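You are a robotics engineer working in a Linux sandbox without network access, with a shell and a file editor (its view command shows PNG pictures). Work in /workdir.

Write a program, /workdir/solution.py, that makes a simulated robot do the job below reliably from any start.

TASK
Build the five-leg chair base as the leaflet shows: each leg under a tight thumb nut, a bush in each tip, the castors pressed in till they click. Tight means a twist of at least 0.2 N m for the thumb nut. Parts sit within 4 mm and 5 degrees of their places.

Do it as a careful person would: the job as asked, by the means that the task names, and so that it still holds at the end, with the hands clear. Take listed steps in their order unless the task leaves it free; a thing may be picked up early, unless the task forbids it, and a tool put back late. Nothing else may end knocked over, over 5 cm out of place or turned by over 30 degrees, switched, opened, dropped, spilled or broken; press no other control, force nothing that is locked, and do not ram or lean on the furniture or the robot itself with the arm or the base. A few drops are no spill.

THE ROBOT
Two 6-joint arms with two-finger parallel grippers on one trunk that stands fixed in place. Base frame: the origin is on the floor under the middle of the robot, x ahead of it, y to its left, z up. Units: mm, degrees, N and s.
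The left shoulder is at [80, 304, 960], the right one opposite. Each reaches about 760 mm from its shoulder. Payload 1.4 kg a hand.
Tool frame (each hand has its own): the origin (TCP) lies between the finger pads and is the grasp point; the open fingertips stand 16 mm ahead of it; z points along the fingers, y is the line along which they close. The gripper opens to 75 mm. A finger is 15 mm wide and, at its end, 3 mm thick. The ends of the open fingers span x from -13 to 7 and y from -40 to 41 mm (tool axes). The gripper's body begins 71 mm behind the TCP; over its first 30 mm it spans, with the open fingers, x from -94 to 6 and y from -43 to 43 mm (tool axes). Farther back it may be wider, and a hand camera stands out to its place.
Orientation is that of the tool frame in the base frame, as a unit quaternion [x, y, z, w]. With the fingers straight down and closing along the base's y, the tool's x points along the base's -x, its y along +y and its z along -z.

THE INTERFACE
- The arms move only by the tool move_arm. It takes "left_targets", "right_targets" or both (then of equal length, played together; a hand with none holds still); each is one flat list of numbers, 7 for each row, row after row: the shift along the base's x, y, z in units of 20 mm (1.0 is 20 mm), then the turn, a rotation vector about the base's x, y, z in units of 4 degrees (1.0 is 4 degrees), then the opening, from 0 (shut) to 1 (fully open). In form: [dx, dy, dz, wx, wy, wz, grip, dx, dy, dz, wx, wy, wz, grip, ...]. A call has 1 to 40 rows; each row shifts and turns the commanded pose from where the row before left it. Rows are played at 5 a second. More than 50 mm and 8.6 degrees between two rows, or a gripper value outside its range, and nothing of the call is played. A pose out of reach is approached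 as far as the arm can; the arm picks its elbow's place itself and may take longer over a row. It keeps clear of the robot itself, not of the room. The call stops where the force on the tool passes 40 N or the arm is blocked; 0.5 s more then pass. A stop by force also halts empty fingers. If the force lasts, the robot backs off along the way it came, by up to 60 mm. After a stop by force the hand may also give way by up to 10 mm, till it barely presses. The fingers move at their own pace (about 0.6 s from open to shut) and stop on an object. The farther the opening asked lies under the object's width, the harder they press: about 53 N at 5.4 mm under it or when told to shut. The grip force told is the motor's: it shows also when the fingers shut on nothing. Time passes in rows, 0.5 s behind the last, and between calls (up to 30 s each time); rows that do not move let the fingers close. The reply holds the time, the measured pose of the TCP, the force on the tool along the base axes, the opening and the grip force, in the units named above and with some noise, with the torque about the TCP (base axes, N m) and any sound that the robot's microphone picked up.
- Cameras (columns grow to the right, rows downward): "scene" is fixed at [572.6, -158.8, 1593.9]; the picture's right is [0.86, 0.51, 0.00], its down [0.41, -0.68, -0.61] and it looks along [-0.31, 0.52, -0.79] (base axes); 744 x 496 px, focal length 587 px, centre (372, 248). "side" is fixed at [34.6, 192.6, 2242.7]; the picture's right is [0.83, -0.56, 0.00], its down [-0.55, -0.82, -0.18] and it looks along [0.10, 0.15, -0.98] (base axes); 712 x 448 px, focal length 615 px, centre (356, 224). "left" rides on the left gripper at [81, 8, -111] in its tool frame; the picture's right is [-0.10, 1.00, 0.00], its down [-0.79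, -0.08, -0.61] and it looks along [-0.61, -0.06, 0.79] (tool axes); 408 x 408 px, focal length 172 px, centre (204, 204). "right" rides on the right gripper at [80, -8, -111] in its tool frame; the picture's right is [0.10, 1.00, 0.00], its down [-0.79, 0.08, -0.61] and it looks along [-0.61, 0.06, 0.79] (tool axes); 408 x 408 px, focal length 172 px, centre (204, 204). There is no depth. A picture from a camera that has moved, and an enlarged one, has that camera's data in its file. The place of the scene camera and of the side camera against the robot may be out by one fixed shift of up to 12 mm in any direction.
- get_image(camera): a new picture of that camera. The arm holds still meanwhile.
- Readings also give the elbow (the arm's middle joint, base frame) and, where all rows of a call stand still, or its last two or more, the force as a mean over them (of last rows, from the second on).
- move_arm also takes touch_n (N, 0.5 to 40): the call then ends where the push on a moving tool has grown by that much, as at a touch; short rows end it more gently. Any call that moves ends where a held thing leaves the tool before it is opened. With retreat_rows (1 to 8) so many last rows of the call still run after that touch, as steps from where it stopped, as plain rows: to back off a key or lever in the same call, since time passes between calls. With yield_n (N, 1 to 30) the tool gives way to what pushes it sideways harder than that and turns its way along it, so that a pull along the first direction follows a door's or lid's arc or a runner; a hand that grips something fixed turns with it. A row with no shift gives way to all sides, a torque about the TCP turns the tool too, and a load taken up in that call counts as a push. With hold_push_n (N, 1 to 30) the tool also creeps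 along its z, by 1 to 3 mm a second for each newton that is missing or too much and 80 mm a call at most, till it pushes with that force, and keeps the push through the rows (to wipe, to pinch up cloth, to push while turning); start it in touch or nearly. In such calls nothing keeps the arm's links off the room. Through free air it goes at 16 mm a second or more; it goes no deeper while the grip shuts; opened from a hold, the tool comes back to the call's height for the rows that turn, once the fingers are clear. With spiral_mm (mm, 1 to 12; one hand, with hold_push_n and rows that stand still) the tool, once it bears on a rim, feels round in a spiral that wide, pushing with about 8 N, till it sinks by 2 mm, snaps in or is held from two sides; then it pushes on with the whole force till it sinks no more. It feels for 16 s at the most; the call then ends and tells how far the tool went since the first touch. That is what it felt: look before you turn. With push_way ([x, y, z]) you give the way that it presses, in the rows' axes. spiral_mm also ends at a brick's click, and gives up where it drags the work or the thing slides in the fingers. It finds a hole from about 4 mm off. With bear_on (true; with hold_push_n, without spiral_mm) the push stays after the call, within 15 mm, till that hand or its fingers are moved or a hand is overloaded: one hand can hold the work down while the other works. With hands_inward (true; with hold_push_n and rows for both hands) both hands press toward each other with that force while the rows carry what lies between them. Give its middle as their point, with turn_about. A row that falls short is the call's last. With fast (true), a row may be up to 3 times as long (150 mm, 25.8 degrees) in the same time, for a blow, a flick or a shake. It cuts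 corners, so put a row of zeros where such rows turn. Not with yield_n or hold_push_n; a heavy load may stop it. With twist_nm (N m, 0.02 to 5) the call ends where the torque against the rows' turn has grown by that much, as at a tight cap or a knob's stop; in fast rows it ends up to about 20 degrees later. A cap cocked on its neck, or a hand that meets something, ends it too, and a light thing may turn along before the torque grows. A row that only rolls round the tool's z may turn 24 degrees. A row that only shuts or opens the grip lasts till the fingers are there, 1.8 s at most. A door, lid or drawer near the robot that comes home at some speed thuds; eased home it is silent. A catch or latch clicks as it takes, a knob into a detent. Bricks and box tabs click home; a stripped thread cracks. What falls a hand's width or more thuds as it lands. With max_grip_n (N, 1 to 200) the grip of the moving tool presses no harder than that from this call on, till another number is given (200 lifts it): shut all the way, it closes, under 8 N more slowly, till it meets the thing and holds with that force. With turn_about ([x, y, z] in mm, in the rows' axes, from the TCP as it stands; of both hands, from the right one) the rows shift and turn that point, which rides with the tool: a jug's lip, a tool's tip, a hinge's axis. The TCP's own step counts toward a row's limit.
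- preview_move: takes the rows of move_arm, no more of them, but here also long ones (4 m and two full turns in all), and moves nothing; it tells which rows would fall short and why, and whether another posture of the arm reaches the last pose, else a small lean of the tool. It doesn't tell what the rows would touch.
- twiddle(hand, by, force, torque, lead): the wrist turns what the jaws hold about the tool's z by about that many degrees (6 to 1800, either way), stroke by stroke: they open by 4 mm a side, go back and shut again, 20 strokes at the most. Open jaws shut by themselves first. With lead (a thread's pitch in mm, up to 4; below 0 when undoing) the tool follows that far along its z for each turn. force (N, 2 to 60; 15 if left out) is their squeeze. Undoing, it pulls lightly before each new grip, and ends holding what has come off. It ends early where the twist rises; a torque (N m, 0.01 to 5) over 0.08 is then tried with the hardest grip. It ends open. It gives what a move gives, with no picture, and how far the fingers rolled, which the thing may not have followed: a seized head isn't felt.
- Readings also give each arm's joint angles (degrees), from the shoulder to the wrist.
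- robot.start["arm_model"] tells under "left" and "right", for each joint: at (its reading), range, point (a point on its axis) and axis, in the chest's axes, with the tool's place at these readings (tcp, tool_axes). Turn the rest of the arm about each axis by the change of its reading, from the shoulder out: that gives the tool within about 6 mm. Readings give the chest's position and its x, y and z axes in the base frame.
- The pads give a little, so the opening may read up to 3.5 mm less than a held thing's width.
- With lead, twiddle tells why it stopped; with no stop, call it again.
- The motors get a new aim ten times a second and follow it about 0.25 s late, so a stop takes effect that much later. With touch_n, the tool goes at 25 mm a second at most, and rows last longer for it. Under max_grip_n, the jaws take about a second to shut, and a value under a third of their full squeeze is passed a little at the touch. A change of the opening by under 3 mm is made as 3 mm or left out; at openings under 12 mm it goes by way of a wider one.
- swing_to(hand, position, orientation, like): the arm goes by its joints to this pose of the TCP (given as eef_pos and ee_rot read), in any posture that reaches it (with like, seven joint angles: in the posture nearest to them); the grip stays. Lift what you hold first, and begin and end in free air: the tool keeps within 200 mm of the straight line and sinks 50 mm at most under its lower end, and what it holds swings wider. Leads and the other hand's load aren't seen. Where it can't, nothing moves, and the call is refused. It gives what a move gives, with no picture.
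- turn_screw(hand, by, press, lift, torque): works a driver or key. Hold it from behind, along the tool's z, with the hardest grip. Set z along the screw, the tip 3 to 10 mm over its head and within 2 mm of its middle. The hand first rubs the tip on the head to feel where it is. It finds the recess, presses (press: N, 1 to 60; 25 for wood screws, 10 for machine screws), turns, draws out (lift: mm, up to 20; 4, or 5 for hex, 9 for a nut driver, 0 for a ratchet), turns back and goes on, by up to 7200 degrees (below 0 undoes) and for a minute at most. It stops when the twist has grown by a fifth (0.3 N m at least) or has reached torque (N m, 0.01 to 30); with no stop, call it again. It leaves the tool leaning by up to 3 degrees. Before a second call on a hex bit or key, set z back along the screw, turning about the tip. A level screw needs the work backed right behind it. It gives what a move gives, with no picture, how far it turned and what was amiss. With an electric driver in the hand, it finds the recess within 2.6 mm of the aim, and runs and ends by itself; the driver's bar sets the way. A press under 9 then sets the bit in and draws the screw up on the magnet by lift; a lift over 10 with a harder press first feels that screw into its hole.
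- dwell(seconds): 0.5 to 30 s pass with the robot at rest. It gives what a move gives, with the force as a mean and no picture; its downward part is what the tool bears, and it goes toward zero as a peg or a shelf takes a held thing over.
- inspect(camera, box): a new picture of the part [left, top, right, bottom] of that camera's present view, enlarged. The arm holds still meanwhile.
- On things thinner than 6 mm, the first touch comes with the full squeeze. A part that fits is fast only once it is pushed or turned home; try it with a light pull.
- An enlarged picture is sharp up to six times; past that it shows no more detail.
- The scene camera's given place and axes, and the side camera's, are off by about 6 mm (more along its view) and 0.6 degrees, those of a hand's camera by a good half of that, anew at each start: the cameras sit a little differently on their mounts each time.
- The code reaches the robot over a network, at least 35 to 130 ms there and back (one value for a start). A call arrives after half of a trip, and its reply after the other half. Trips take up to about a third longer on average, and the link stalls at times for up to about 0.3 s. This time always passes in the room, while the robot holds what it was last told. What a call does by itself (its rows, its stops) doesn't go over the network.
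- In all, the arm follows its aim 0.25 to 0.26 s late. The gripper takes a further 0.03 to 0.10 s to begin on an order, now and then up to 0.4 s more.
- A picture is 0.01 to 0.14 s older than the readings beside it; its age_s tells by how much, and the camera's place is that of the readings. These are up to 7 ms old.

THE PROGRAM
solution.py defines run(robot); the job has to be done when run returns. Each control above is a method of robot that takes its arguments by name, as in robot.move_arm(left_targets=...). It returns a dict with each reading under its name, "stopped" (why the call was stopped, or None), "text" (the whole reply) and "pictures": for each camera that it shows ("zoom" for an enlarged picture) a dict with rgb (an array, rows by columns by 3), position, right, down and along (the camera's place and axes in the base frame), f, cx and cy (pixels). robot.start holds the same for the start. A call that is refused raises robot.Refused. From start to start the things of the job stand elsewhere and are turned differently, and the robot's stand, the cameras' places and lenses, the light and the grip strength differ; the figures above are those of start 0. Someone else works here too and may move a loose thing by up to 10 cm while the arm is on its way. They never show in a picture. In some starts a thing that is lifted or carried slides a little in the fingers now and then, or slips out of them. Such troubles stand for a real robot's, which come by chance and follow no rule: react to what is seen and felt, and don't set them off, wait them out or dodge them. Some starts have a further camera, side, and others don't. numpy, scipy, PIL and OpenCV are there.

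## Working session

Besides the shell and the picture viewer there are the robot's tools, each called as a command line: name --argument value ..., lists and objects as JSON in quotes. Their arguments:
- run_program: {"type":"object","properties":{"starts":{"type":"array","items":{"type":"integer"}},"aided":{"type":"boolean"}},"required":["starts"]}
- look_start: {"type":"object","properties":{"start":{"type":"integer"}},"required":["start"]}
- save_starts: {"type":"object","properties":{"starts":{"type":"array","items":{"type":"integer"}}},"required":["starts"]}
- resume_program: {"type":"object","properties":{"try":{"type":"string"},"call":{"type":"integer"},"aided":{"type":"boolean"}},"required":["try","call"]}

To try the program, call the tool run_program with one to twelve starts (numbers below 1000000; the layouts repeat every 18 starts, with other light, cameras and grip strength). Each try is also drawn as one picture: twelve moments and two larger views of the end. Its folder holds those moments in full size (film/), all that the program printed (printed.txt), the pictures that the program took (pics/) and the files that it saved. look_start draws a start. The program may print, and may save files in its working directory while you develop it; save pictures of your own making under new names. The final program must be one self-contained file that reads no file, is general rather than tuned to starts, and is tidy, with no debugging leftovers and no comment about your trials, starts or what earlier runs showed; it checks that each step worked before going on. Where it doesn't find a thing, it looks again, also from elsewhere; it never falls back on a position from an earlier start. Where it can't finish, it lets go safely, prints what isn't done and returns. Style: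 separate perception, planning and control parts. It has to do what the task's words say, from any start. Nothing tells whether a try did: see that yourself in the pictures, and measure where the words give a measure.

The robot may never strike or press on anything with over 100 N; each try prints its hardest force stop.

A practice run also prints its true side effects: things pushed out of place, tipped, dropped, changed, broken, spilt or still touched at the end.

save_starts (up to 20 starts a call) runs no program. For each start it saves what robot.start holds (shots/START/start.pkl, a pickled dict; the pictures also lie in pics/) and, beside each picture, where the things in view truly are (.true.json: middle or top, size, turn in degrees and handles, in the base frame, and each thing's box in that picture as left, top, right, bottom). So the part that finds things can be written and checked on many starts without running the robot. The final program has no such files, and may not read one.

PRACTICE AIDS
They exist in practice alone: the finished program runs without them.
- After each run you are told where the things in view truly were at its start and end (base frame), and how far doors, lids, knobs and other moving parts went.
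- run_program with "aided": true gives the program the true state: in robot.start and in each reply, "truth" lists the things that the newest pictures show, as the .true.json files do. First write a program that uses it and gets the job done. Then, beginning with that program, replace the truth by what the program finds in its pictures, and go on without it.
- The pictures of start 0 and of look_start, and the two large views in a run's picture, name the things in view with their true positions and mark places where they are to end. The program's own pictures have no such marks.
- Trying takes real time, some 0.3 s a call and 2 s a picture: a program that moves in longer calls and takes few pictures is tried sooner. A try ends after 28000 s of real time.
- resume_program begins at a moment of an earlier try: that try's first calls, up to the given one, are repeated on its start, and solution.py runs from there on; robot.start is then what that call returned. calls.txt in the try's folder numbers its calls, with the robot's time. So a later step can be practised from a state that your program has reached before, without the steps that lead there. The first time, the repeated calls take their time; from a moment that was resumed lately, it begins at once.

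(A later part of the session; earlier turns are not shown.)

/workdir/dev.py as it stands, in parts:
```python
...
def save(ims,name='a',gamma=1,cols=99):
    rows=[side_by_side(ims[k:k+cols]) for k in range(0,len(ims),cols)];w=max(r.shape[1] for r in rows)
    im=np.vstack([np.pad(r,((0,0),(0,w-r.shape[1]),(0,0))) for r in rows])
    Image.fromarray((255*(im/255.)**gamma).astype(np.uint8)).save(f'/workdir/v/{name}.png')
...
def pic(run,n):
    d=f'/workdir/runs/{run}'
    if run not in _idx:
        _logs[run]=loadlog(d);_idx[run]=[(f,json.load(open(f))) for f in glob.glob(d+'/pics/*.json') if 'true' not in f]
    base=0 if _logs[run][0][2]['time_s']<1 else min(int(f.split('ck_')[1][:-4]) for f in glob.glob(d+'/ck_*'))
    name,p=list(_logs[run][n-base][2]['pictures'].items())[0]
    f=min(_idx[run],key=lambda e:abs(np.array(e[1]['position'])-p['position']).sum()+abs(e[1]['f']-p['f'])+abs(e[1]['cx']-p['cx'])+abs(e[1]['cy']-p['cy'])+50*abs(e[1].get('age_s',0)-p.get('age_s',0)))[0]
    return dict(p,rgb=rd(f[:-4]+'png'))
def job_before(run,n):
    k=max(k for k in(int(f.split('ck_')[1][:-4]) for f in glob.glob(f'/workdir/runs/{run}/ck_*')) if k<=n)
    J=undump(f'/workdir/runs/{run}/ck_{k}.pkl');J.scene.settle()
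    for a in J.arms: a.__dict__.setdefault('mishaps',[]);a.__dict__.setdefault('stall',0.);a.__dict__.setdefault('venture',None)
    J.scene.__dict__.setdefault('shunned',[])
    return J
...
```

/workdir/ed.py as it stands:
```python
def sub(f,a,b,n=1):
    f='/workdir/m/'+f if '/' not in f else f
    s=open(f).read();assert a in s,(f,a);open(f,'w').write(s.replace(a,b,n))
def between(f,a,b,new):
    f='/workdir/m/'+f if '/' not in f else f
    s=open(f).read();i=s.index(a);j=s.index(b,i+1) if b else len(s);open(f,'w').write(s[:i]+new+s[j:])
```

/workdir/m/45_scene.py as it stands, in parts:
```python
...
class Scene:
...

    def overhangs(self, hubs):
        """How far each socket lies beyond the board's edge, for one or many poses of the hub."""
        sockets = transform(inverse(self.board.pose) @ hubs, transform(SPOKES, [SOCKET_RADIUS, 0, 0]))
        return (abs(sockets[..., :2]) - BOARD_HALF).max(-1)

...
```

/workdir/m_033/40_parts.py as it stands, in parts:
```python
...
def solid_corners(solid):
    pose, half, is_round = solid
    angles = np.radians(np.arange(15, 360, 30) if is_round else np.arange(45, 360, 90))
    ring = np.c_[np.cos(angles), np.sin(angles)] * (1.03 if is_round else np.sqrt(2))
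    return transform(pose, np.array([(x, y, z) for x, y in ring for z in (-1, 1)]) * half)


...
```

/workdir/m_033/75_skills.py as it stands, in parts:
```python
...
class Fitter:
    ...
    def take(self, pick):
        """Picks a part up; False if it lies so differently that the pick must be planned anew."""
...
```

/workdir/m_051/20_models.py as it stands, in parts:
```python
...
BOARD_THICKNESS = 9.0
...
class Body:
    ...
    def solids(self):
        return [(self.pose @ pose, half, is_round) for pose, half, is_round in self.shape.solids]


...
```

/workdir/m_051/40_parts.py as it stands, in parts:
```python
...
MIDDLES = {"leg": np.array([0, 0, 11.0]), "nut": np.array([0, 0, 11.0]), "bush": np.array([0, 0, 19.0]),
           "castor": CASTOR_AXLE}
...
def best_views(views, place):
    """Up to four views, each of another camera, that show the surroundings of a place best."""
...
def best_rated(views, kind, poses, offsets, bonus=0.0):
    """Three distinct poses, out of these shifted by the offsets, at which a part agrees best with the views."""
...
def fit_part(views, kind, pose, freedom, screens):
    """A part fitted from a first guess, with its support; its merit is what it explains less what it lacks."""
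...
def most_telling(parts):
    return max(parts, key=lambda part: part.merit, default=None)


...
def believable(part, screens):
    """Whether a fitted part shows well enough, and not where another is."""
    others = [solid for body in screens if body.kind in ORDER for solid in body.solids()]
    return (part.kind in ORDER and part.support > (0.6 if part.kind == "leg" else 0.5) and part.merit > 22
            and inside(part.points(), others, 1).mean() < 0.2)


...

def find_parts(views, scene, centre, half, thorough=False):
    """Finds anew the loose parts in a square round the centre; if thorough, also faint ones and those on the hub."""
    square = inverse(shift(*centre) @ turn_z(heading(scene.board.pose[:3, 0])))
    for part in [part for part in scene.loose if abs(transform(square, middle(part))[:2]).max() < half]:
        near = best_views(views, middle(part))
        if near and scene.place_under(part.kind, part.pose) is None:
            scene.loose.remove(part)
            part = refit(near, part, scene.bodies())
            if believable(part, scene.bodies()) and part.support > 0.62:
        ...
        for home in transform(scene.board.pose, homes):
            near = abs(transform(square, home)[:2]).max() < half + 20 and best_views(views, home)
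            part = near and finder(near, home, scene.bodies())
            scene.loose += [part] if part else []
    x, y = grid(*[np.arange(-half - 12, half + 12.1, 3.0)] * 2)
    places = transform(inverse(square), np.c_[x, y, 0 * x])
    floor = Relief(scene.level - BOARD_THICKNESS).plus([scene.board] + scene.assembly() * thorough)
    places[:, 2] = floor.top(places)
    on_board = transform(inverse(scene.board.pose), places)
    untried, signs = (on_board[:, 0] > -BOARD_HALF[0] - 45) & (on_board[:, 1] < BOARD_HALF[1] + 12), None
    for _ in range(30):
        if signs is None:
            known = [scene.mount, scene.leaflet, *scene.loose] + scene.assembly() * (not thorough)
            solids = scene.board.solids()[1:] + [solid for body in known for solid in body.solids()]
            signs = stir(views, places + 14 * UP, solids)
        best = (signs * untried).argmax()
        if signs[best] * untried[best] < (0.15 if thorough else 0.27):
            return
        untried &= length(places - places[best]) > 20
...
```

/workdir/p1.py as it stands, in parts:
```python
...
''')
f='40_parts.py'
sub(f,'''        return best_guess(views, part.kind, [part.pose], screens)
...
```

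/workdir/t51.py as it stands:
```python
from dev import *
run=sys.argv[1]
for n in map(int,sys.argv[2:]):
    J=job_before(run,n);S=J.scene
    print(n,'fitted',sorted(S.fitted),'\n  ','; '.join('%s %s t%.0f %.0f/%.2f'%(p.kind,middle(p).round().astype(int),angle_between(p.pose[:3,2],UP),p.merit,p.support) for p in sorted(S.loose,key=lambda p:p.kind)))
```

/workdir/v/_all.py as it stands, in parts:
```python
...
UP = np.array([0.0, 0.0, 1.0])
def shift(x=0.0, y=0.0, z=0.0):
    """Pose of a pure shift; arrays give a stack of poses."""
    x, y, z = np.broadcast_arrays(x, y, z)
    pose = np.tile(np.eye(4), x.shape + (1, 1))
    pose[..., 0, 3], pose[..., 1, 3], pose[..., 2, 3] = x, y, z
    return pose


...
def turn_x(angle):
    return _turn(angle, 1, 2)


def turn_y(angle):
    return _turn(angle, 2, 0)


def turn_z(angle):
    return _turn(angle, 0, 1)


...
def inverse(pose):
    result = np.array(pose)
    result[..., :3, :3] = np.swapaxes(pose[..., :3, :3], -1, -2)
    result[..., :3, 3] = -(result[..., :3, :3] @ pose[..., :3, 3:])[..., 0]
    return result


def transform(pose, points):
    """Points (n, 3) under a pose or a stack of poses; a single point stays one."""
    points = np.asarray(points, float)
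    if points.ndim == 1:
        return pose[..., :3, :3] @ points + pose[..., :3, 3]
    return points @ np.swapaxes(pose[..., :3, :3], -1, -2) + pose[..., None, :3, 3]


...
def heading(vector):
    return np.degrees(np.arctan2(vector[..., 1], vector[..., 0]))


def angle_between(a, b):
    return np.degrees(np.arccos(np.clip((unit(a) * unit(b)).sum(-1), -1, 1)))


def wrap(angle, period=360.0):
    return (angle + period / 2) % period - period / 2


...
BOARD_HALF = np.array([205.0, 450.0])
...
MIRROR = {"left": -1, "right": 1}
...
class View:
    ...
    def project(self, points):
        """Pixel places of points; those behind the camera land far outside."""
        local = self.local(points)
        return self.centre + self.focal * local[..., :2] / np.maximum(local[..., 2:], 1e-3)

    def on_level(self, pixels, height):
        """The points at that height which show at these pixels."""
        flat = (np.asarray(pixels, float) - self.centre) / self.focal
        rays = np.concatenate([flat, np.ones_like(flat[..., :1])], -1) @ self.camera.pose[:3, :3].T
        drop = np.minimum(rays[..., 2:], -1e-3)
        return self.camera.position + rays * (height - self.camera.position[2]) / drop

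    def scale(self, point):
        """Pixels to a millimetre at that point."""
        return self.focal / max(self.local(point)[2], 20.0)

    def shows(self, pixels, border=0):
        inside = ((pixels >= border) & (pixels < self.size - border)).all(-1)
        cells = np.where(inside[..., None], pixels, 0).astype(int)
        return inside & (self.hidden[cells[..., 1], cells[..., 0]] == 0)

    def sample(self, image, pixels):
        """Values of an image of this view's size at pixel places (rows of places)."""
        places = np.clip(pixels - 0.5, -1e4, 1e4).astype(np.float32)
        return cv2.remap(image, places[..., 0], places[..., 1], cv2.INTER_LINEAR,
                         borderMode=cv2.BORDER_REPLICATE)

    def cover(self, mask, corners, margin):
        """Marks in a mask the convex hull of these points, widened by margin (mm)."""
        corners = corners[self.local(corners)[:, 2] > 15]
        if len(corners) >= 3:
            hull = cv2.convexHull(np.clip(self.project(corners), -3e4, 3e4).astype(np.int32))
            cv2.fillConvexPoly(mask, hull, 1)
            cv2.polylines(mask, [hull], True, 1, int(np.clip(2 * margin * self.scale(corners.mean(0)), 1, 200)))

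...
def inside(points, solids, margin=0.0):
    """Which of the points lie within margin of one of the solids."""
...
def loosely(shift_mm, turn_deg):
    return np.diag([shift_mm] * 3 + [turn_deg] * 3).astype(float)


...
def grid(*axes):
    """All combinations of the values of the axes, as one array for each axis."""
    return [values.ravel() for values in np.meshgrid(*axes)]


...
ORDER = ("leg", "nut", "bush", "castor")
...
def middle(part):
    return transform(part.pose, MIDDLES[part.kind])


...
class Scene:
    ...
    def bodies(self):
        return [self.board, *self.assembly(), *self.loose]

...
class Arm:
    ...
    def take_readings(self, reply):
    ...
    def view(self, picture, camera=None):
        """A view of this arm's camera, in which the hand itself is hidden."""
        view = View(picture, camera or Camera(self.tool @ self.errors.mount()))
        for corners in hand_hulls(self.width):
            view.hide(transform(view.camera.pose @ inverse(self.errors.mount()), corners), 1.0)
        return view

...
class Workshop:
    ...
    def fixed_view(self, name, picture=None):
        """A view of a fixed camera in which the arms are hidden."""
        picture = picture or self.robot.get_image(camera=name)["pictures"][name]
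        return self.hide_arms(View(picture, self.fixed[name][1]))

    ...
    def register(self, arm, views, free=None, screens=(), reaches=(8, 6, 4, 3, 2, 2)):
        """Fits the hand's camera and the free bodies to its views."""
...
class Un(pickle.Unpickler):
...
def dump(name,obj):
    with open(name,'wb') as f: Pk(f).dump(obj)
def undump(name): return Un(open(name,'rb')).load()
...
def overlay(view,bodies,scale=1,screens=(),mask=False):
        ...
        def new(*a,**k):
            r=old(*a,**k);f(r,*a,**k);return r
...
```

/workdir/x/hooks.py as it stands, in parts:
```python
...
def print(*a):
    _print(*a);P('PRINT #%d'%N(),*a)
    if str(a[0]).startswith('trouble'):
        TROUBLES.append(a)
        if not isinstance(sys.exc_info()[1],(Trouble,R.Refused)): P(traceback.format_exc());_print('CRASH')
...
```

```bash
cd /workdir; cat >> dev.py <<'EOF'
def survey_views(run,n,J=None):
    "the views of the survey that ended at call n"
    J=J or job_before(run,n);pic(run,n);L=_logs[run];W=J.shop;m=n
    fixed=lambda k:L[k][0]=='inspect' and L[k][1]['camera'] not in MIRROR
    while not fixed(m): m-=1
    while fixed(m-1): m-=1
    views=[];wide=None
    for k in range(m-1,0,-1):
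        if 'left_eef_pos' in L[k][2]: break
    for a in J.arms: a.take_readings(L[k][2])
    for k in range(m,n+1):
        name,arg,r=L[k]
        if name=='move_arm':
            for a in J.arms:
                q=a.joints;a.take_readings(r);a.sense=np.where(abs(a.joints-q)>.3,np.sign(a.joints-q),a.sense);a.correction=np.eye(4)
        elif fixed(k): views.append(W.fixed_view(arg['camera'],pic(run,k)))
        elif name=='get_image':
            arm=W.arms[arg['camera']];wide=arm.view(pic(run,k));W.register(arm,[wide]);views.append(wide)
        elif name=='inspect': views[-1]=arm.view(pic(run,k),wide.camera)
    return J,views
EOF
cat > t54.py <<'EOF'
from dev import *
ims=[]
for n in (230,240):
    J,V=survey_views('051_start78',n,job_before('051_start78',240))
    print(n,[(v.size.tolist(),round(v.scale(J.scene.hub.position),2)) for v in V])
    ims+=[cv2.resize(overlay(v,J.scene.loose),None,fx=500/v.size[1],fy=500/v.size[1]) for v in V]
save(ims,cols=len(V))
EOF
python t54.py; python t51.py 051_start78 240 303
```

```text
230 [([744, 496], np.float64(1.18)), ([712, 448], np.float64(1.26)), ([408, 408], np.float64(0.98)), ([408, 408], np.float64(3.25))]
240 [([744, 496], np.float64(0.9)), ([712, 448], np.float64(0.96)), ([408, 408], np.float64(0.66)), ([408, 408], np.float64(4.93))]
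240 fitted [('leg', 3), ('leg', 4)] 
   bush [565 -70 763] t0 84/0.77; bush [ 673 -159  763] t0 78/0.79; bush [523 -83 763] t0 78/0.84; bush [337 -72 763] t0 93/0.83; bush [441 -85 763] t0 68/0.70; bush [640 392 756] t77 31/0.98; castor [733 -92 764] t45 121/0.80; castor [ 584 -141  799] t0 140/0.85; castor [ 509 -141  799] t3 132/0.86; castor [ 433 -141  798] t2 137/0.88; castor [ 314 -203  768] t90 103/0.75; leg [607 585 755] t0 128/0.88; leg [543 584 755] t0 139/0.87; nut [761 -45 746] t0 58/0.68; nut [422   5 755] t0 89/0.88; nut [473  -7 755] t0 90/0.88; nut [336 -12 755] t0 87/0.84; nut [684 -68 755] t0 81/0.86
303 fitted [('leg', 3), ('leg', 4)] 
   bush [565 -70 763] t0 84/0.77; bush [ 673 -159  763] t0 78/0.79; bush [523 -83 763] t0 78/0.84; bush [337 -72 763] t0 93/0.83; bush [441 -85 763] t0 68/0.70; bush [640 392 756] t77 31/0.98; castor [733 -92 764] t45 121/0.80; castor [ 584 -141  799] t0 140/0.85; castor [ 509 -141  799] t3 132/0.86; castor [ 433 -141  798] t2 137/0.88; castor [ 314 -203  768] t90 103/0.75; leg [607 585 755] t0 128/0.88; leg [440 397 795] t3 69/0.72; leg [425 384 778] t96 40/0.61; nut [761 -45 746] t0 58/0.68; nut [422   5 755] t0 89/0.88; nut [473  -7 755] t0 90/0.88; nut [336 -12 755] t0 87/0.84; nut [684 -68 755] t0 81/0.86
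```

View /workdir/v/a.png

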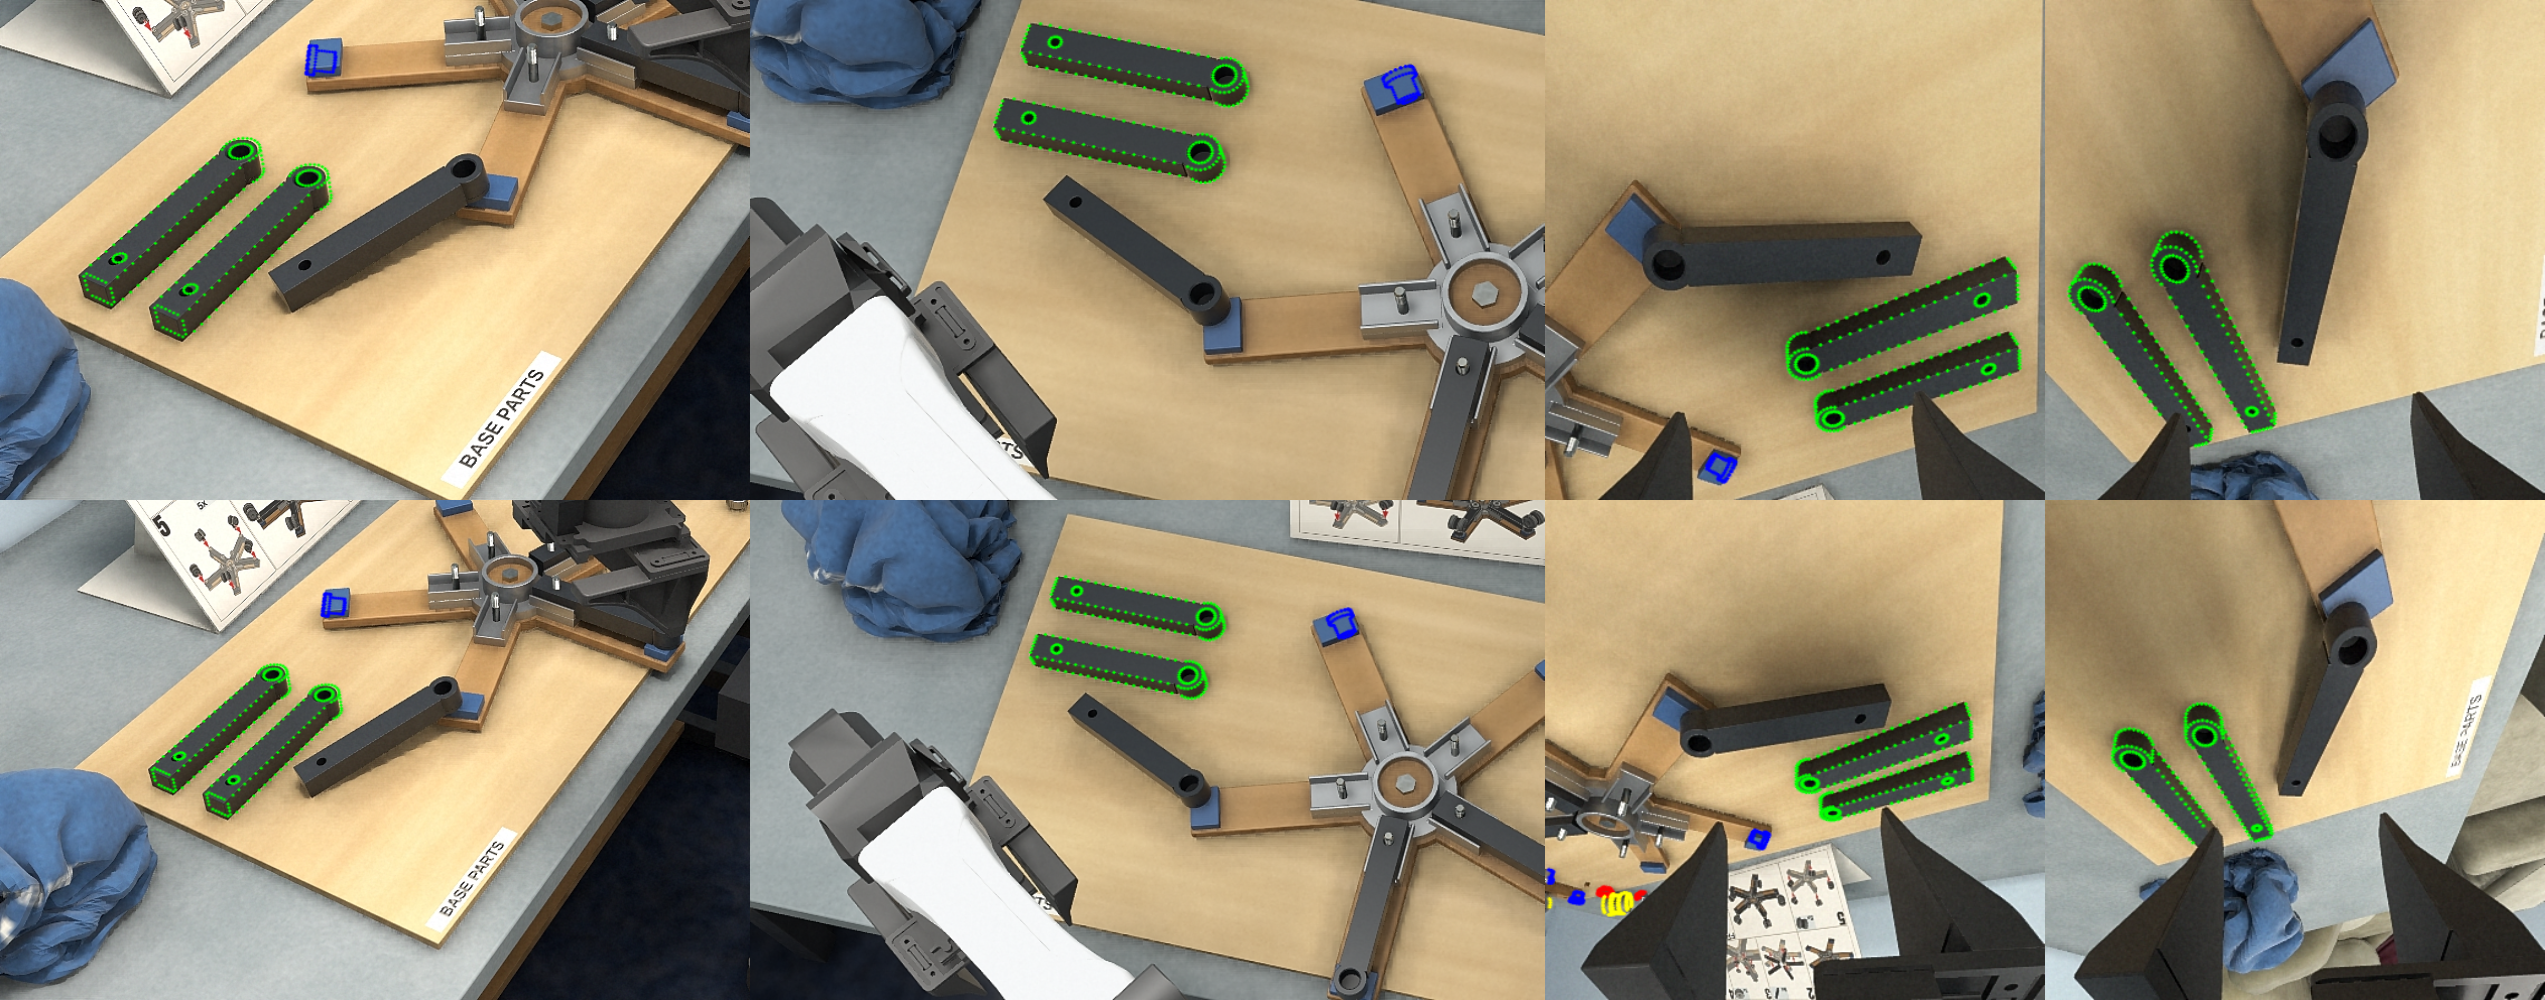

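```bash
cd /workdir; cat > e4.py <<'EOF'
from ed import *
sub('40_parts.py','''def find_parts(''','''def darkness(views, points, known):
    """How well the views agree that something dark is at the points (rows of them), other than the known bodies."""
    total = 0
    for view in views:
        covered, brightness = view.hidden.copy(), view.channels[..., 0]
        for solid in (solid for body in known for solid in body.solids()):
            view.cover(covered, solid_corners(solid), 1)
        dark = np.clip((np.percentile(brightness, 75) - 0.4 - brightness) / 0.25, 0, 1)
        pixels = view.project(points)
        total += view.sample(np.float32((3 * dark - 2) * (covered == 0)), pixels) * view.shows(pixels)
    return np.maximum(total / len(views), 0)


def dark_bars(views, corner, across, known, cell=4.0):
    """Poses, each with its x along a dark bar as long as a leg, in a block of space that wide from its corner on."""
    size = np.array([across // cell, across // cell, 24], int)
    points = corner + cell * np.moveaxis(np.indices(size), 0, -1)
    dark = ndimage.gaussian_filter(darkness(views, points.reshape(size[0], -1, 3), known).reshape(size), 1.5)
    middles = np.argwhere(dark > max(0.5 * dark.max(), 0.15))
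    yaw, pitch = grid(np.arange(0, 180, 4.0), np.arange(-40, 41, 4.0))
    turns, bars, scores = turn_z(yaw) @ turn_y(pitch), [], []
    steps = np.round(np.linspace(-76, 76, 9)[:, None] * turns[:, None, :3, 0] / cell).astype(int)
    for middle_cell in middles[::len(middles) // 3000 + 1]:
        rating = dark.take(np.ravel_multi_index((middle_cell + steps).T, size, "clip")).mean(0)
        bars.append(shift(*corner + cell * middle_cell) @ turns[rating.argmax()])
        scores.append(rating.max())
    return np.array([bars[k] for k in np.argsort(scores)[::-1][:30] if scores[k] > 0.15])


def fallen_leg(views, scene, centre, half):
    """A leg that is not known yet and lies round the centre in any way, also on other things; or None."""
    known = [scene.mount, *(body for body in scene.bodies() if body.kind in ("leg", "castor"))]
    bars = dark_bars(views, centre - [half + 60, half + 60, BOARD_THICKNESS], 2 * half + 120, known)
    near = len(bars) and best_views(views, bars[0, :3, 3])
    if not near:
        return None
    flip, roll = grid(np.array([0, 180]), np.arange(0, 360, 22.5))
    poses = (bars[:, None] @ turn_z(flip) @ turn_x(roll) @ shift(*-MIDDLES["leg"])).reshape(-1, 4, 4)
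    leg = most_telling(fit_part(near, "leg", pose, loosely(5, 8), scene.bodies())
                       for pose in best_rated(near, "leg", poses, np.outer([-4, 0, 4], UP)))
    leg = fit_part(near, "leg", leg.pose, loosely(4, 8), scene.bodies())
    return leg if believable(leg, scene.bodies()) else None


def find_parts(''')
EOF
python e4.py; cat m/00_head.py; cat v/map.txt; grep -n -A28 "^def leg_shape" m/20_models.py
```

```text
"""Builds the five-leg chair base: legs, thumb nuts, bushes, castors.

Lengths are in mm and angles in degrees. A pose is a 4 x 4 matrix in the base
frame. The file has these parts: geometry, models, perception, planning,
control and the job itself.
"""
import collections
import contextlib
import copy
import functools
import itertools

import cv2
import numpy as np
from scipy.spatial.transform import Rotation


class Trouble(Exception):
    """A step could not be done as planned."""

140:def leg_shape():
141-    """A leg along x with the socket at +x; the origin is under its middle."""
142-    shape = Shape()
143-    shape.block((-83.5, LEG_SOCKET), (-12.4, 12.4), (0, LEG_HEIGHT))
144-    shape.rod(LEG_SOCKET, (0, LEG_HEIGHT), 14.4)
145-    shape.outline(LEG_SOCKET, (0, LEG_HEIGHT), 14.4, 4)
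146-    for z in (0.2, LEG_HEIGHT - 0.2):
147-        for y in (-12.4, 12.4):
148-            shape.line([-83.5, y, z], [61, y, z], 18)
149-        shape.line([-83.5, -12.4, z], [-83.5, 12.4, z], 6)
150-        shape.circle(LEG_SOCKET, z, 14.4, 18, (-120, 120))
151-    for y in (-12.4, 12.4):
152-        shape.line([-83.5, y, 0], [-83.5, y, LEG_HEIGHT], 4)
153-    shape.circles(LEG_HOLE, [(0.6, 4.55, 14), (LEG_HEIGHT - 0.6, 4.55, 14)])
154-    shape.circle(LEG_SOCKET, LEG_HEIGHT - 0.9, 8.58, 24)
155-    return shape
156-
157-
158-def nut_shape():
159-    """A thumb nut, collar down; the origin is the middle of its foot."""
160-    shape = Shape()
161-    shape.rod(0, (NUT_COLLAR, NUT_HEIGHT), 13.2)
162-    shape.outline(0, (NUT_COLLAR, NUT_HEIGHT), 13.35, 4)
163-    shape.cylinder(0, (0, NUT_COLLAR), 8.5, 12, 2)
164-    shape.circles(0, [(NUT_HEIGHT, 12.4, 18), (15.4, 12.95, 18), (6.5, 13.37, 28),
165-                      (NUT_HEIGHT, 4.98, 10), (15.33, 4.37, 10), (0.6, 4.4, 14)])
166-    return shape
167-
168-
```

```bash
cd /workdir; python - <<'EOF'
from ed import *
sub('00_head.py','from scipy.spatial','from scipy import ndimage\nfrom scipy.spatial')
EOF
cat > t54.py <<'EOF'
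from dev import *
import time
cv2.setNumThreads(1)
ims=[]
def d(p): return '%s t%.0f %.0f/%.2f'%(middle(p).round().astype(int),angle_between(p.pose[:3,2],UP),p.merit,p.support)
for n,ck in ((230,240),(240,240),(293,240),(303,240),(444,454),(454,454),(677,687),(687,687),(822,832)):
    J,V=survey_views('051_start78',n,job_before('051_start78',ck));S=J.scene
    S.loose=[p for p in S.loose if p.kind!='leg' or (n<400 and middle(p)[0]>600)]
    v=V[-1];c=v.on_level(v.size/2,S.level);c2=V[0].on_level(V[0].size/2,S.level);new=[]
    for k in range(4):
        t=time.time();leg=fallen_leg(V,S,c2,170);print(n,'%.1fs'%(time.time()-t),leg and d(leg))
        if not leg: break
        S.loose.append(leg);new.append(leg)
    ims+=[cv2.resize(overlay(v,new),None,fx=400/v.size[1],fy=400/v.size[1]) for v in V[:1]]
save(ims,cols=3)
EOF
python t54.py; cat v/map.txt
```

```text
230 3.7s [543 584 755] t0 139/0.88
230 3.0s [458 534 769] t169 114/0.85
230 1.9s None
240 3.5s [543 584 756] t0 139/0.89
240 3.0s [457 534 770] t10 134/0.83
240 1.8s None
293 3.5s None
303 3.4s None
444 3.5s None
454 3.4s [457 547 769] t13 108/0.72
454 1.9s None
677 3.3s [457 547 754] t1 104/0.80
677 2.8s None
687 3.8s None
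822 3.5s None
```

View /workdir/v/a.png

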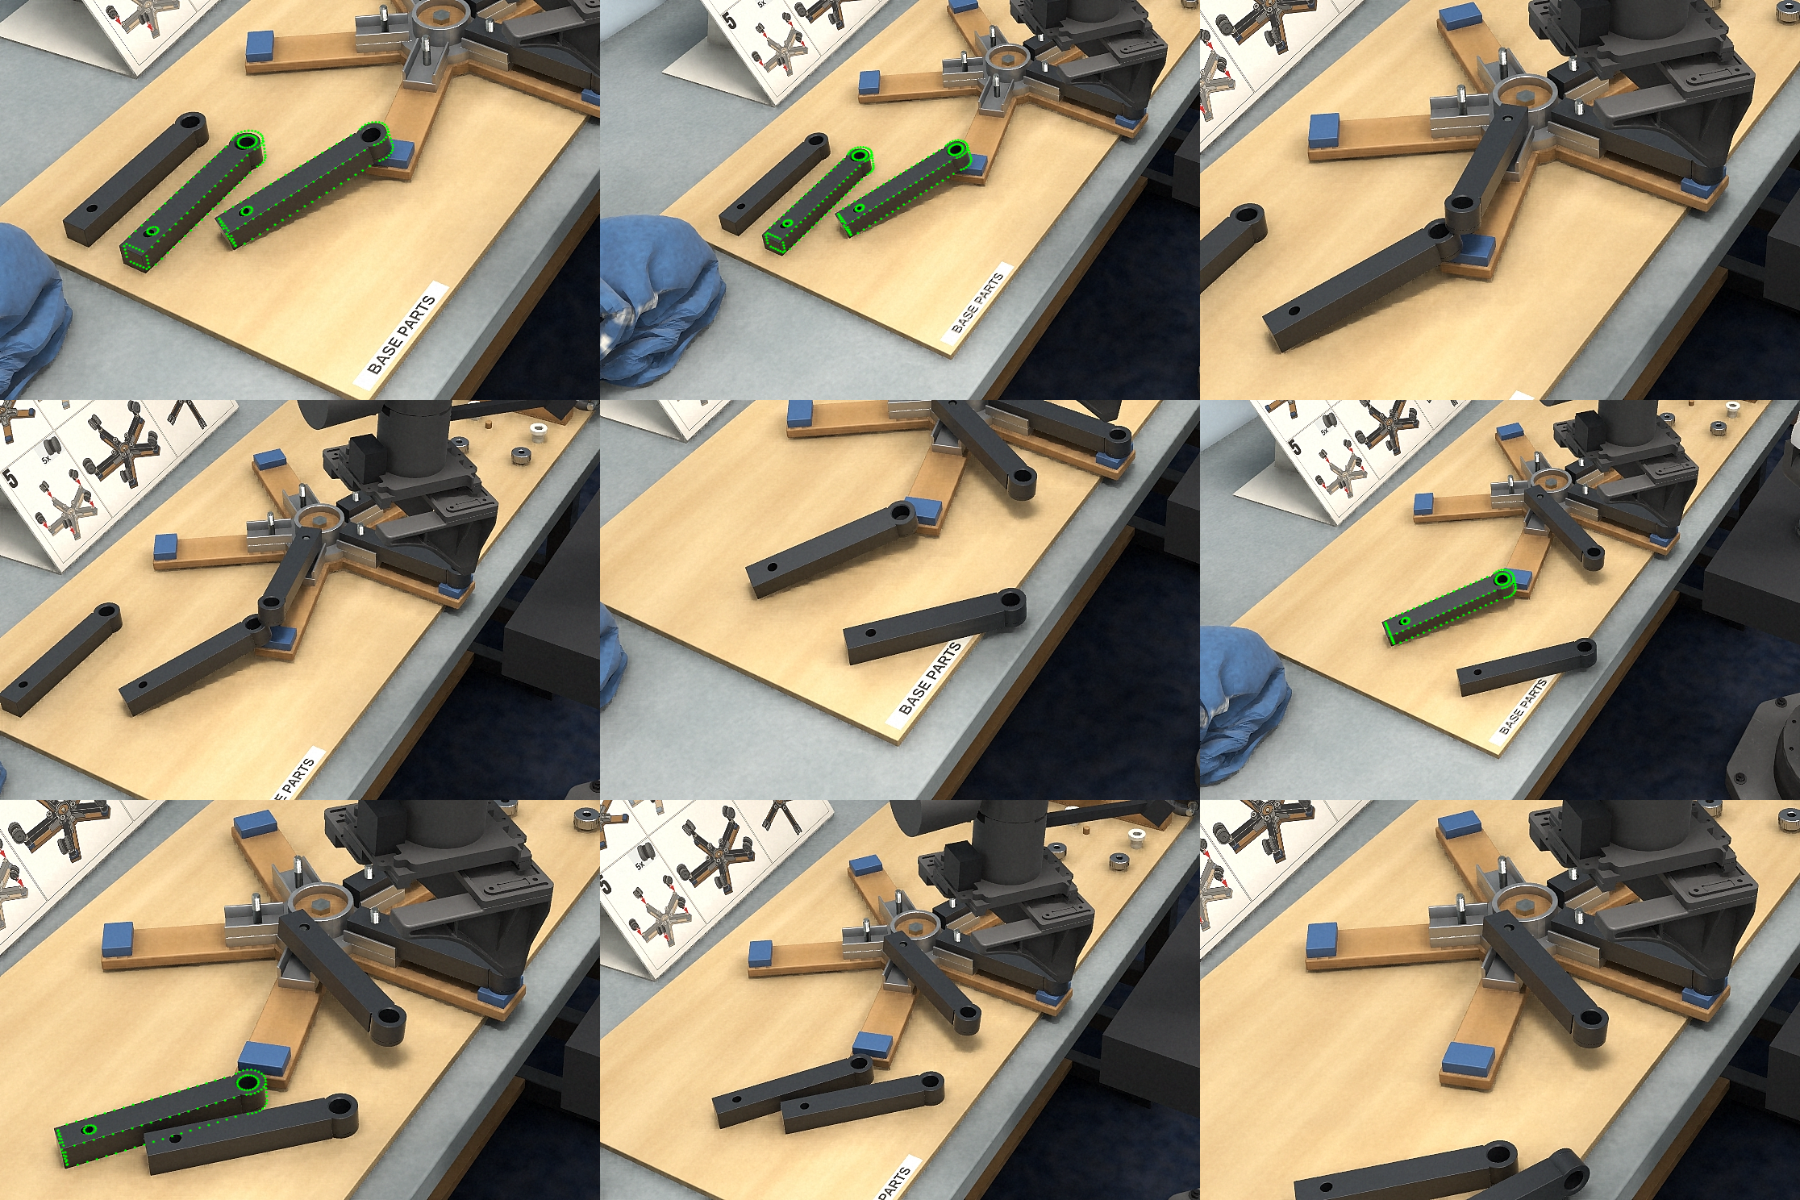

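```bash
cd /workdir; cat > t55.py <<'EOF'
from dev import *
C={}
for n,ck in ((230,240),(240,240),(293,240),(303,240),(444,454),(454,454),(677,687),(687,687),(822,832)):
    J,V=survey_views('051_start78',n,job_before('051_start78',ck));S=J.scene
    S.loose=[p for p in S.loose if p.kind!='leg' or (n<400 and middle(p)[0]>600)]
    C[n]=(S,V,V[0].on_level(V[0].size/2,S.level))
dump('v/legcases.pkl',C)
ims=[]
for n,(S,V,c) in C.items():
    known=[S.mount,*(b for b in S.bodies() if b.kind in('leg','castor'))]
    size=np.array([115,115,24]);pts=c-[230,230,9]+4*np.moveaxis(np.indices(size),0,-1)
    D=darkness(V,pts.reshape(115,-1,3),known).reshape(size)
    im=np.dstack([D[...,:8].max(2),D[...,8:16].max(2),D[...,16:].max(2)])
    ims.append(cv2.resize((im*255).astype(np.uint8)[::-1,::-1],None,fx=3,fy=3,interpolation=cv2.INTER_NEAREST))
save(ims,cols=3)
EOF
python t55.py; cat v/map.txt
```

```text
(no output)
```

View /workdir/v/a.png

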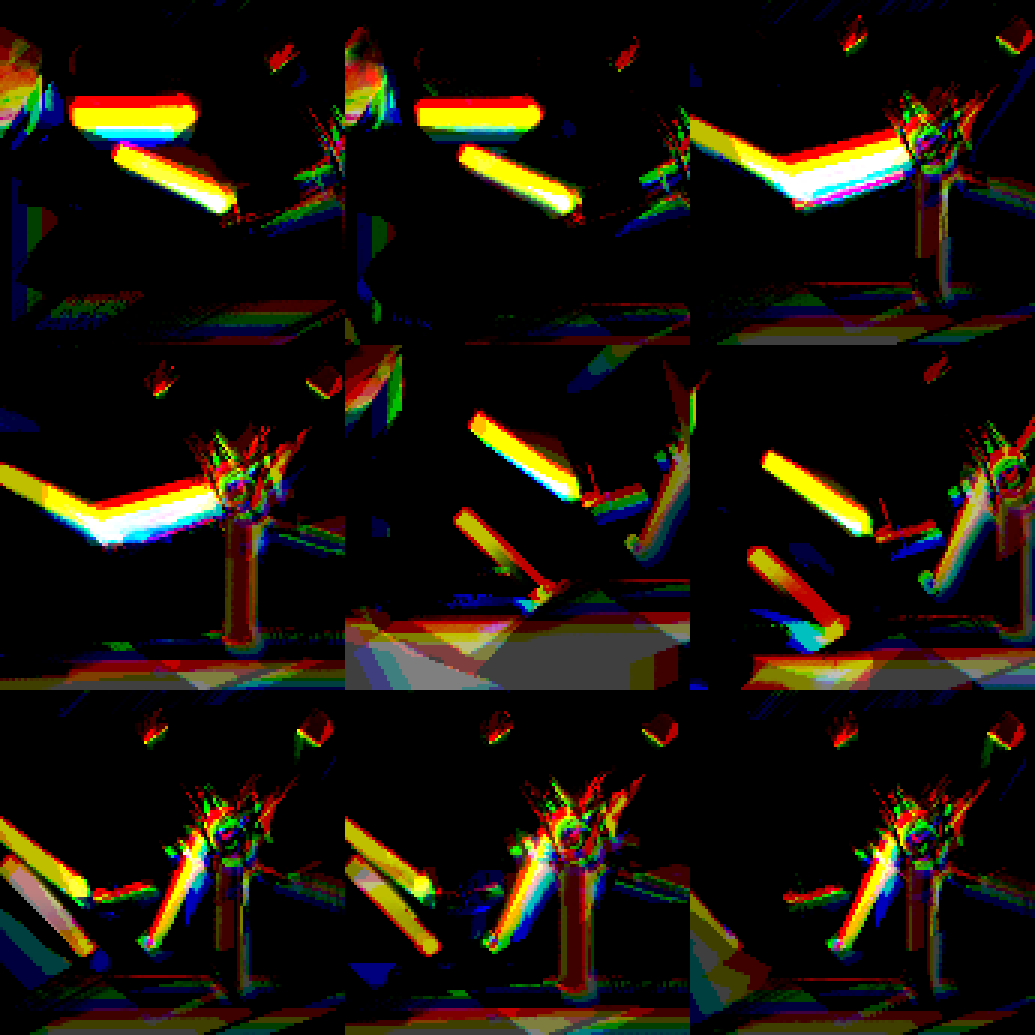

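```bash
cd /workdir; cat > e4.py <<'EOF'
from ed import *
between('40_parts.py','def dark_bars(','def find_parts(','''def dark_bars(views, scene, centre, half, cell=4.0):
    """For each of the darkest unknown bars as long as a leg round the centre, poses whose x may run along it."""
    corner, size = centre - [half, half, BOARD_THICKNESS], np.array([2 * half // cell] * 2 + [22], int)
    points = corner + cell * np.moveaxis(np.indices(size), 0, -1)
    known = [scene.mount, *(body for body in scene.bodies() if body.kind in ("leg", "castor"))]
    dark = ndimage.gaussian_filter(darkness(views, points.reshape(size[0], -1, 3), known).reshape(size), 1.2)
    cells = np.argwhere((dark > 0.25) & scene.is_on_table(points))
    cells = cells[::len(cells) // 6000 + 1]
    yaw, pitch = grid(np.arange(0, 180, 4.0), np.arange(-40, 41, 4.0))
    turns, middles = turn_z(yaw) @ turn_y(pitch), corner + cell * cells
    steps = np.round(np.linspace(-76, 76, 9)[:, None] * turns[:, None, :3, 0] / cell).astype(int)
    scores = np.array([dark.take(np.ravel_multi_index((each + steps).T, size, "clip")).mean(0) for each in cells])
    for _ in range(3):
        if scores.max(initial=0) < 0.2:
            return
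        row, column = np.unravel_index(scores.argmax(), scores.shape)
        along, across, _ = abs(transform(turn_z(-yaw[column]), middles - middles[row])).T
        alike = np.ix_((along < 90) & (across < 22), abs(wrap(2 * (yaw - yaw[column]))) < 50)
        best = np.unravel_index(np.argsort(-scores[alike], None)[:2500], scores[alike].shape)
        yield shift(*middles[alike[0][best[0], 0]].T) @ turns[alike[1][0, best[1]]]
        scores[alike] = 0


def fallen_leg(views, scene, centre, half):
    """A leg that is not known yet and lies round the centre in any way, also on other things; or None."""
    screens, to_foot = scene.bodies(), shift(*-MIDDLES["leg"])
    along, flip, roll = grid(np.arange(-12, 13, 4.0), np.array([0, 180]), np.arange(0, 360, 22.5))
    for bars in dark_bars(views, scene, centre, half + 60):
        if near := best_views(views, bars[0, :3, 3]):
            rough = np.array(best_rated(near, "leg", bars @ to_foot, np.zeros((1, 3)))) @ inverse(to_foot)
            poses = (rough[:, None] @ shift(along) @ turn_z(flip) @ turn_x(roll) @ to_foot).reshape(-1, 4, 4)
            leg = most_telling(fit_part(near, "leg", pose, loosely(5, 8), screens)
                               for pose in best_rated(near, "leg", poses, np.zeros((1, 3))))
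            poses = leg.pose @ inverse(to_foot) @ turn_x(np.arange(0, 360, 90.0))[:, None] @ turn_z(np.array([0, 180]))
            leg = most_telling(fit_part(near, "leg", pose @ to_foot, loosely(4, 8), screens)
                               for pose in poses.reshape(-1, 4, 4))
            if believable(leg, screens):
                return leg
    return None


''')
sub('45_scene.py','''    def overhangs(''','''    def is_on_table(self, points):
        """Which points are over the part of the table where things of the job may lie."""
        x, y, _ = np.moveaxis(transform(inverse(self.board.pose), points), -1, 0)
        return (x > -BOARD_HALF[0] - 45) & (y < BOARD_HALF[1] + 12)

    def overhangs(''')
sub('40_parts.py','''    on_board = transform(inverse(scene.board.pose), places)
    untried, signs = (on_board[:, 0] > -BOARD_HALF[0] - 45) & (on_board[:, 1] < BOARD_HALF[1] + 12), None
''','''    untried, signs = scene.is_on_table(places), None
''')
EOF
python e4.py; cat > t54.py <<'EOF'
from dev import *
import time
cv2.setNumThreads(1)
ims=[]
def d(p): return '%s t%.0f %.0f/%.2f'%(middle(p).round().astype(int),angle_between(p.pose[:3,2],UP),p.merit,p.support)
for n,(S,V,c2) in undump('v/legcases.pkl').items():
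    new=[]
    for k in range(4):
        t=time.time();leg=fallen_leg(V,S,c2,170);print(n,'%.1fs'%(time.time()-t),leg and d(leg))
        if not leg: break
        S.loose.append(leg);new.append(leg)
    ims+=[cv2.resize(overlay(v,new),None,fx=400/v.size[1],fy=400/v.size[1]) for v in V[:1]]
save(ims,cols=3)
EOF
python t54.py; cat v/map.txt
```

```text
230 4.9s [458 534 769] t10 135/0.83
230 3.7s [543 584 755] t0 139/0.88
230 6.9s None
240 4.5s [457 534 770] t10 134/0.83
240 3.7s [543 584 756] t0 138/0.88
240 8.8s None
293 5.2s [439 397 799] t5 125/0.83
293 3.2s [466 538 768] t10 111/0.90
293 8.7s None
303 4.2s [439 398 799] t6 121/0.84
303 3.1s [466 538 769] t10 108/0.88
303 5.8s [431 390 753] t114 35/0.64
303 4.3s None
444 5.1s [458 546 768] t12 120/0.80
444 2.9s [329 572 749] t1 79/0.60
444 2.5s [445 324 739] t95 32/0.66
444 3.0s None
454 4.6s [457 547 769] t13 109/0.72
454 7.1s None
677 7.1s [457 548 753] t1 125/0.83
677 5.3s [384 529 753] t0 127/0.89
677 8.3s None
687 6.0s [457 548 754] t1 131/0.85
687 5.5s [384 529 754] t0 142/0.92
687 7.5s None
822 8.9s None
```

View /workdir/v/a.png

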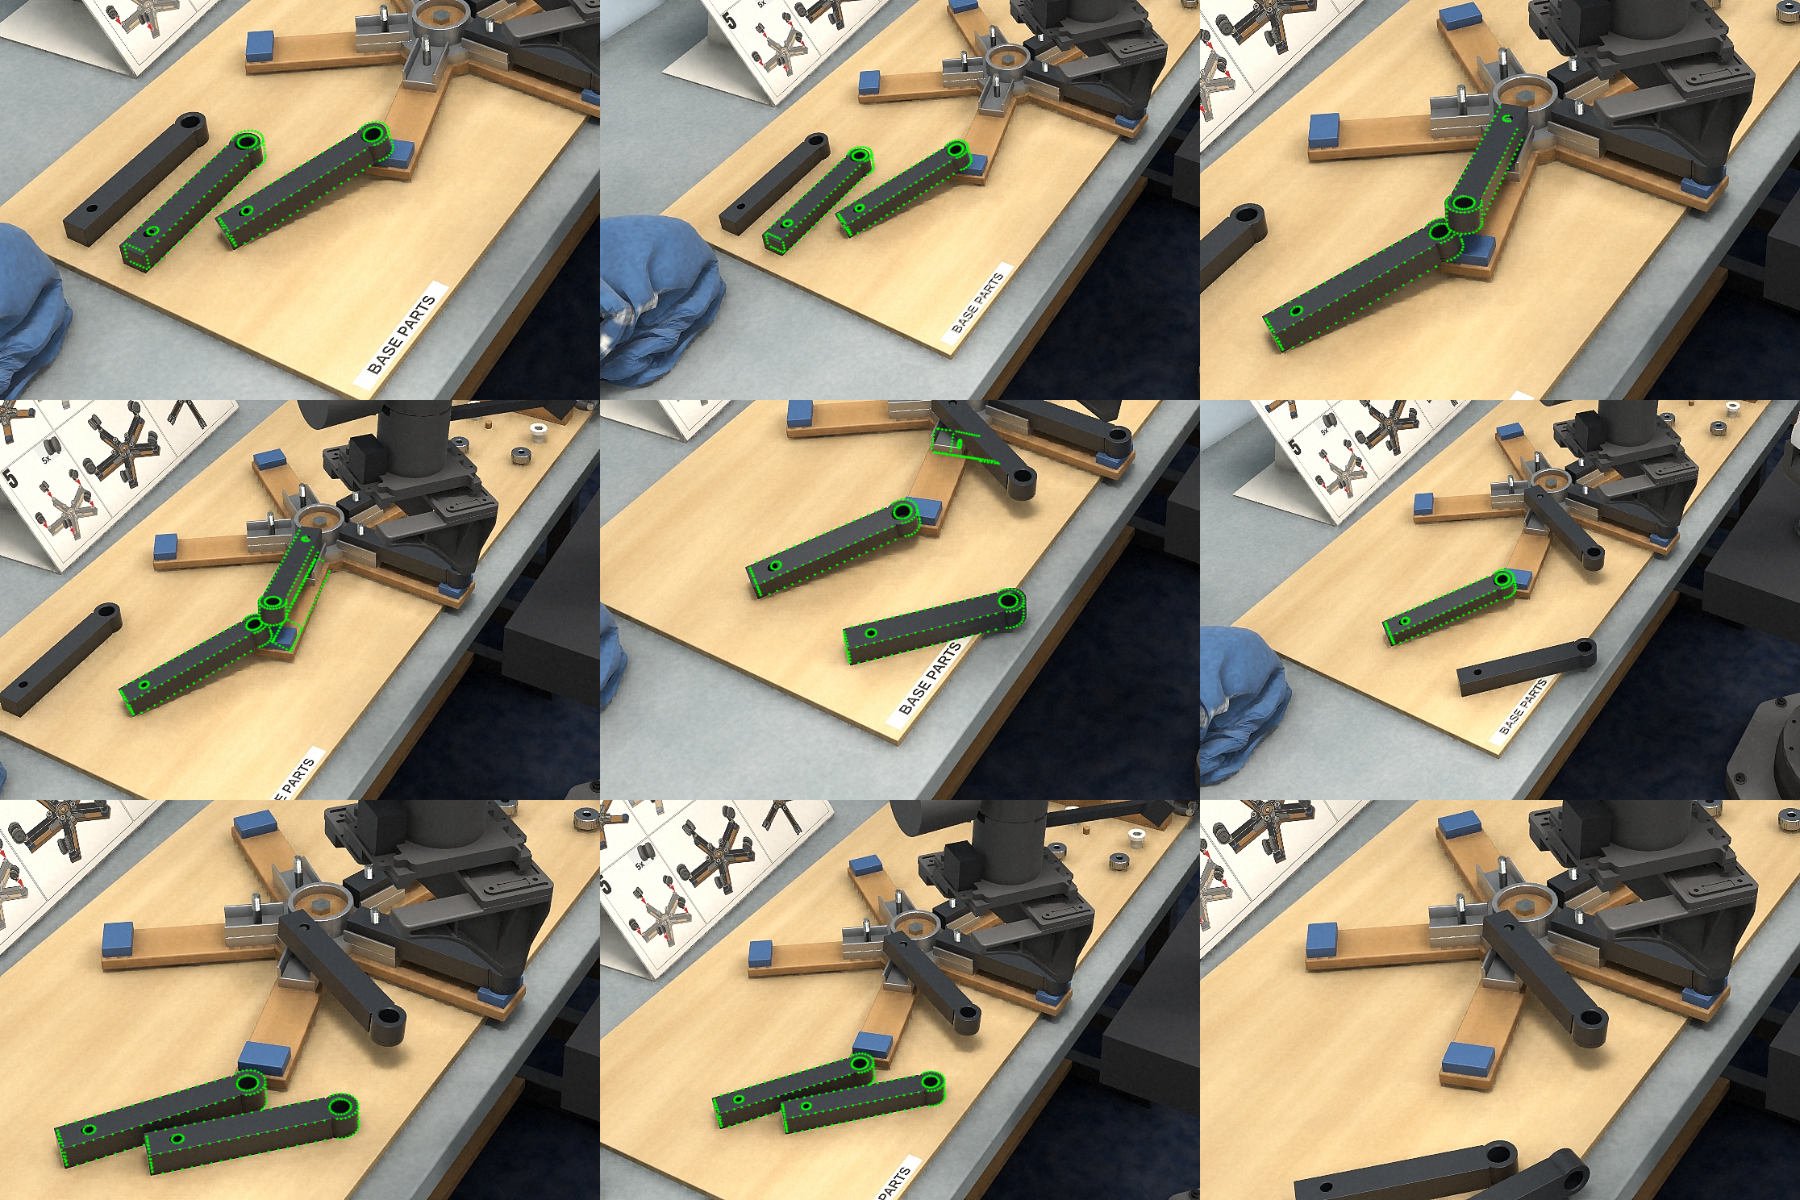

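```bash
cd /workdir; cat > t55.py <<'EOF'
from dev import *
import dev
def d(p): return '%s t%.0f %.0f/%.2f'%(middle(p).round().astype(int),angle_between(p.pose[:3,2],UP),p.merit,p.support)
S,V,c=undump('v/legcases.pkl')[822]
L=[]
old=dev.believable
dev.believable=lambda p,s:(L.append(p),print(d(p),inside(p.points(),[x for b in s if b.kind in ORDER for x in b.solids()],1).mean()),False)[2]
for b in dark_bars(V,S,c,230): print(len(b),b[:3,:3,3],heading(b[:3,:3,0]),b[:3,2,0],b[:,2,3].min(),b[:,2,3].max())
fallen_leg(V,S,c,170)
save([cv2.resize(overlay(v,L[:1]+[S.hub]),None,fx=500/v.size[1],fy=500/v.size[1]) for v in V],cols=2)
EOF
python t55.py; cat v/map.txt
```

```text
2500 [[412.62 355.26 734.56]
 [412.62 355.26 738.56]
 [416.62 351.26 734.56]] [152. 152. 152.] [-0.53 -0.53 -0.64] 734.5613207728592 766.5613207728592
2500 [[444.62 331.26 774.56]
 [448.62 331.26 770.56]
 [440.62 331.26 778.56]] [0. 0. 0.] [-0.64 -0.64 -0.64] 734.5613207728592 814.5613207728592
2500 [[492.62 311.26 754.56]
 [492.62 311.26 750.56]
 [492.62 311.26 750.56]] [148. 148. 148.] [-0.07  0.07  0.  ] 734.5613207728592 790.5613207728592
[401 356 756] t108 17/0.43 0.0
[485 316 745] t111 2/0.28 0.0
[498 306 747] t103 3/0.31 0.0
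```

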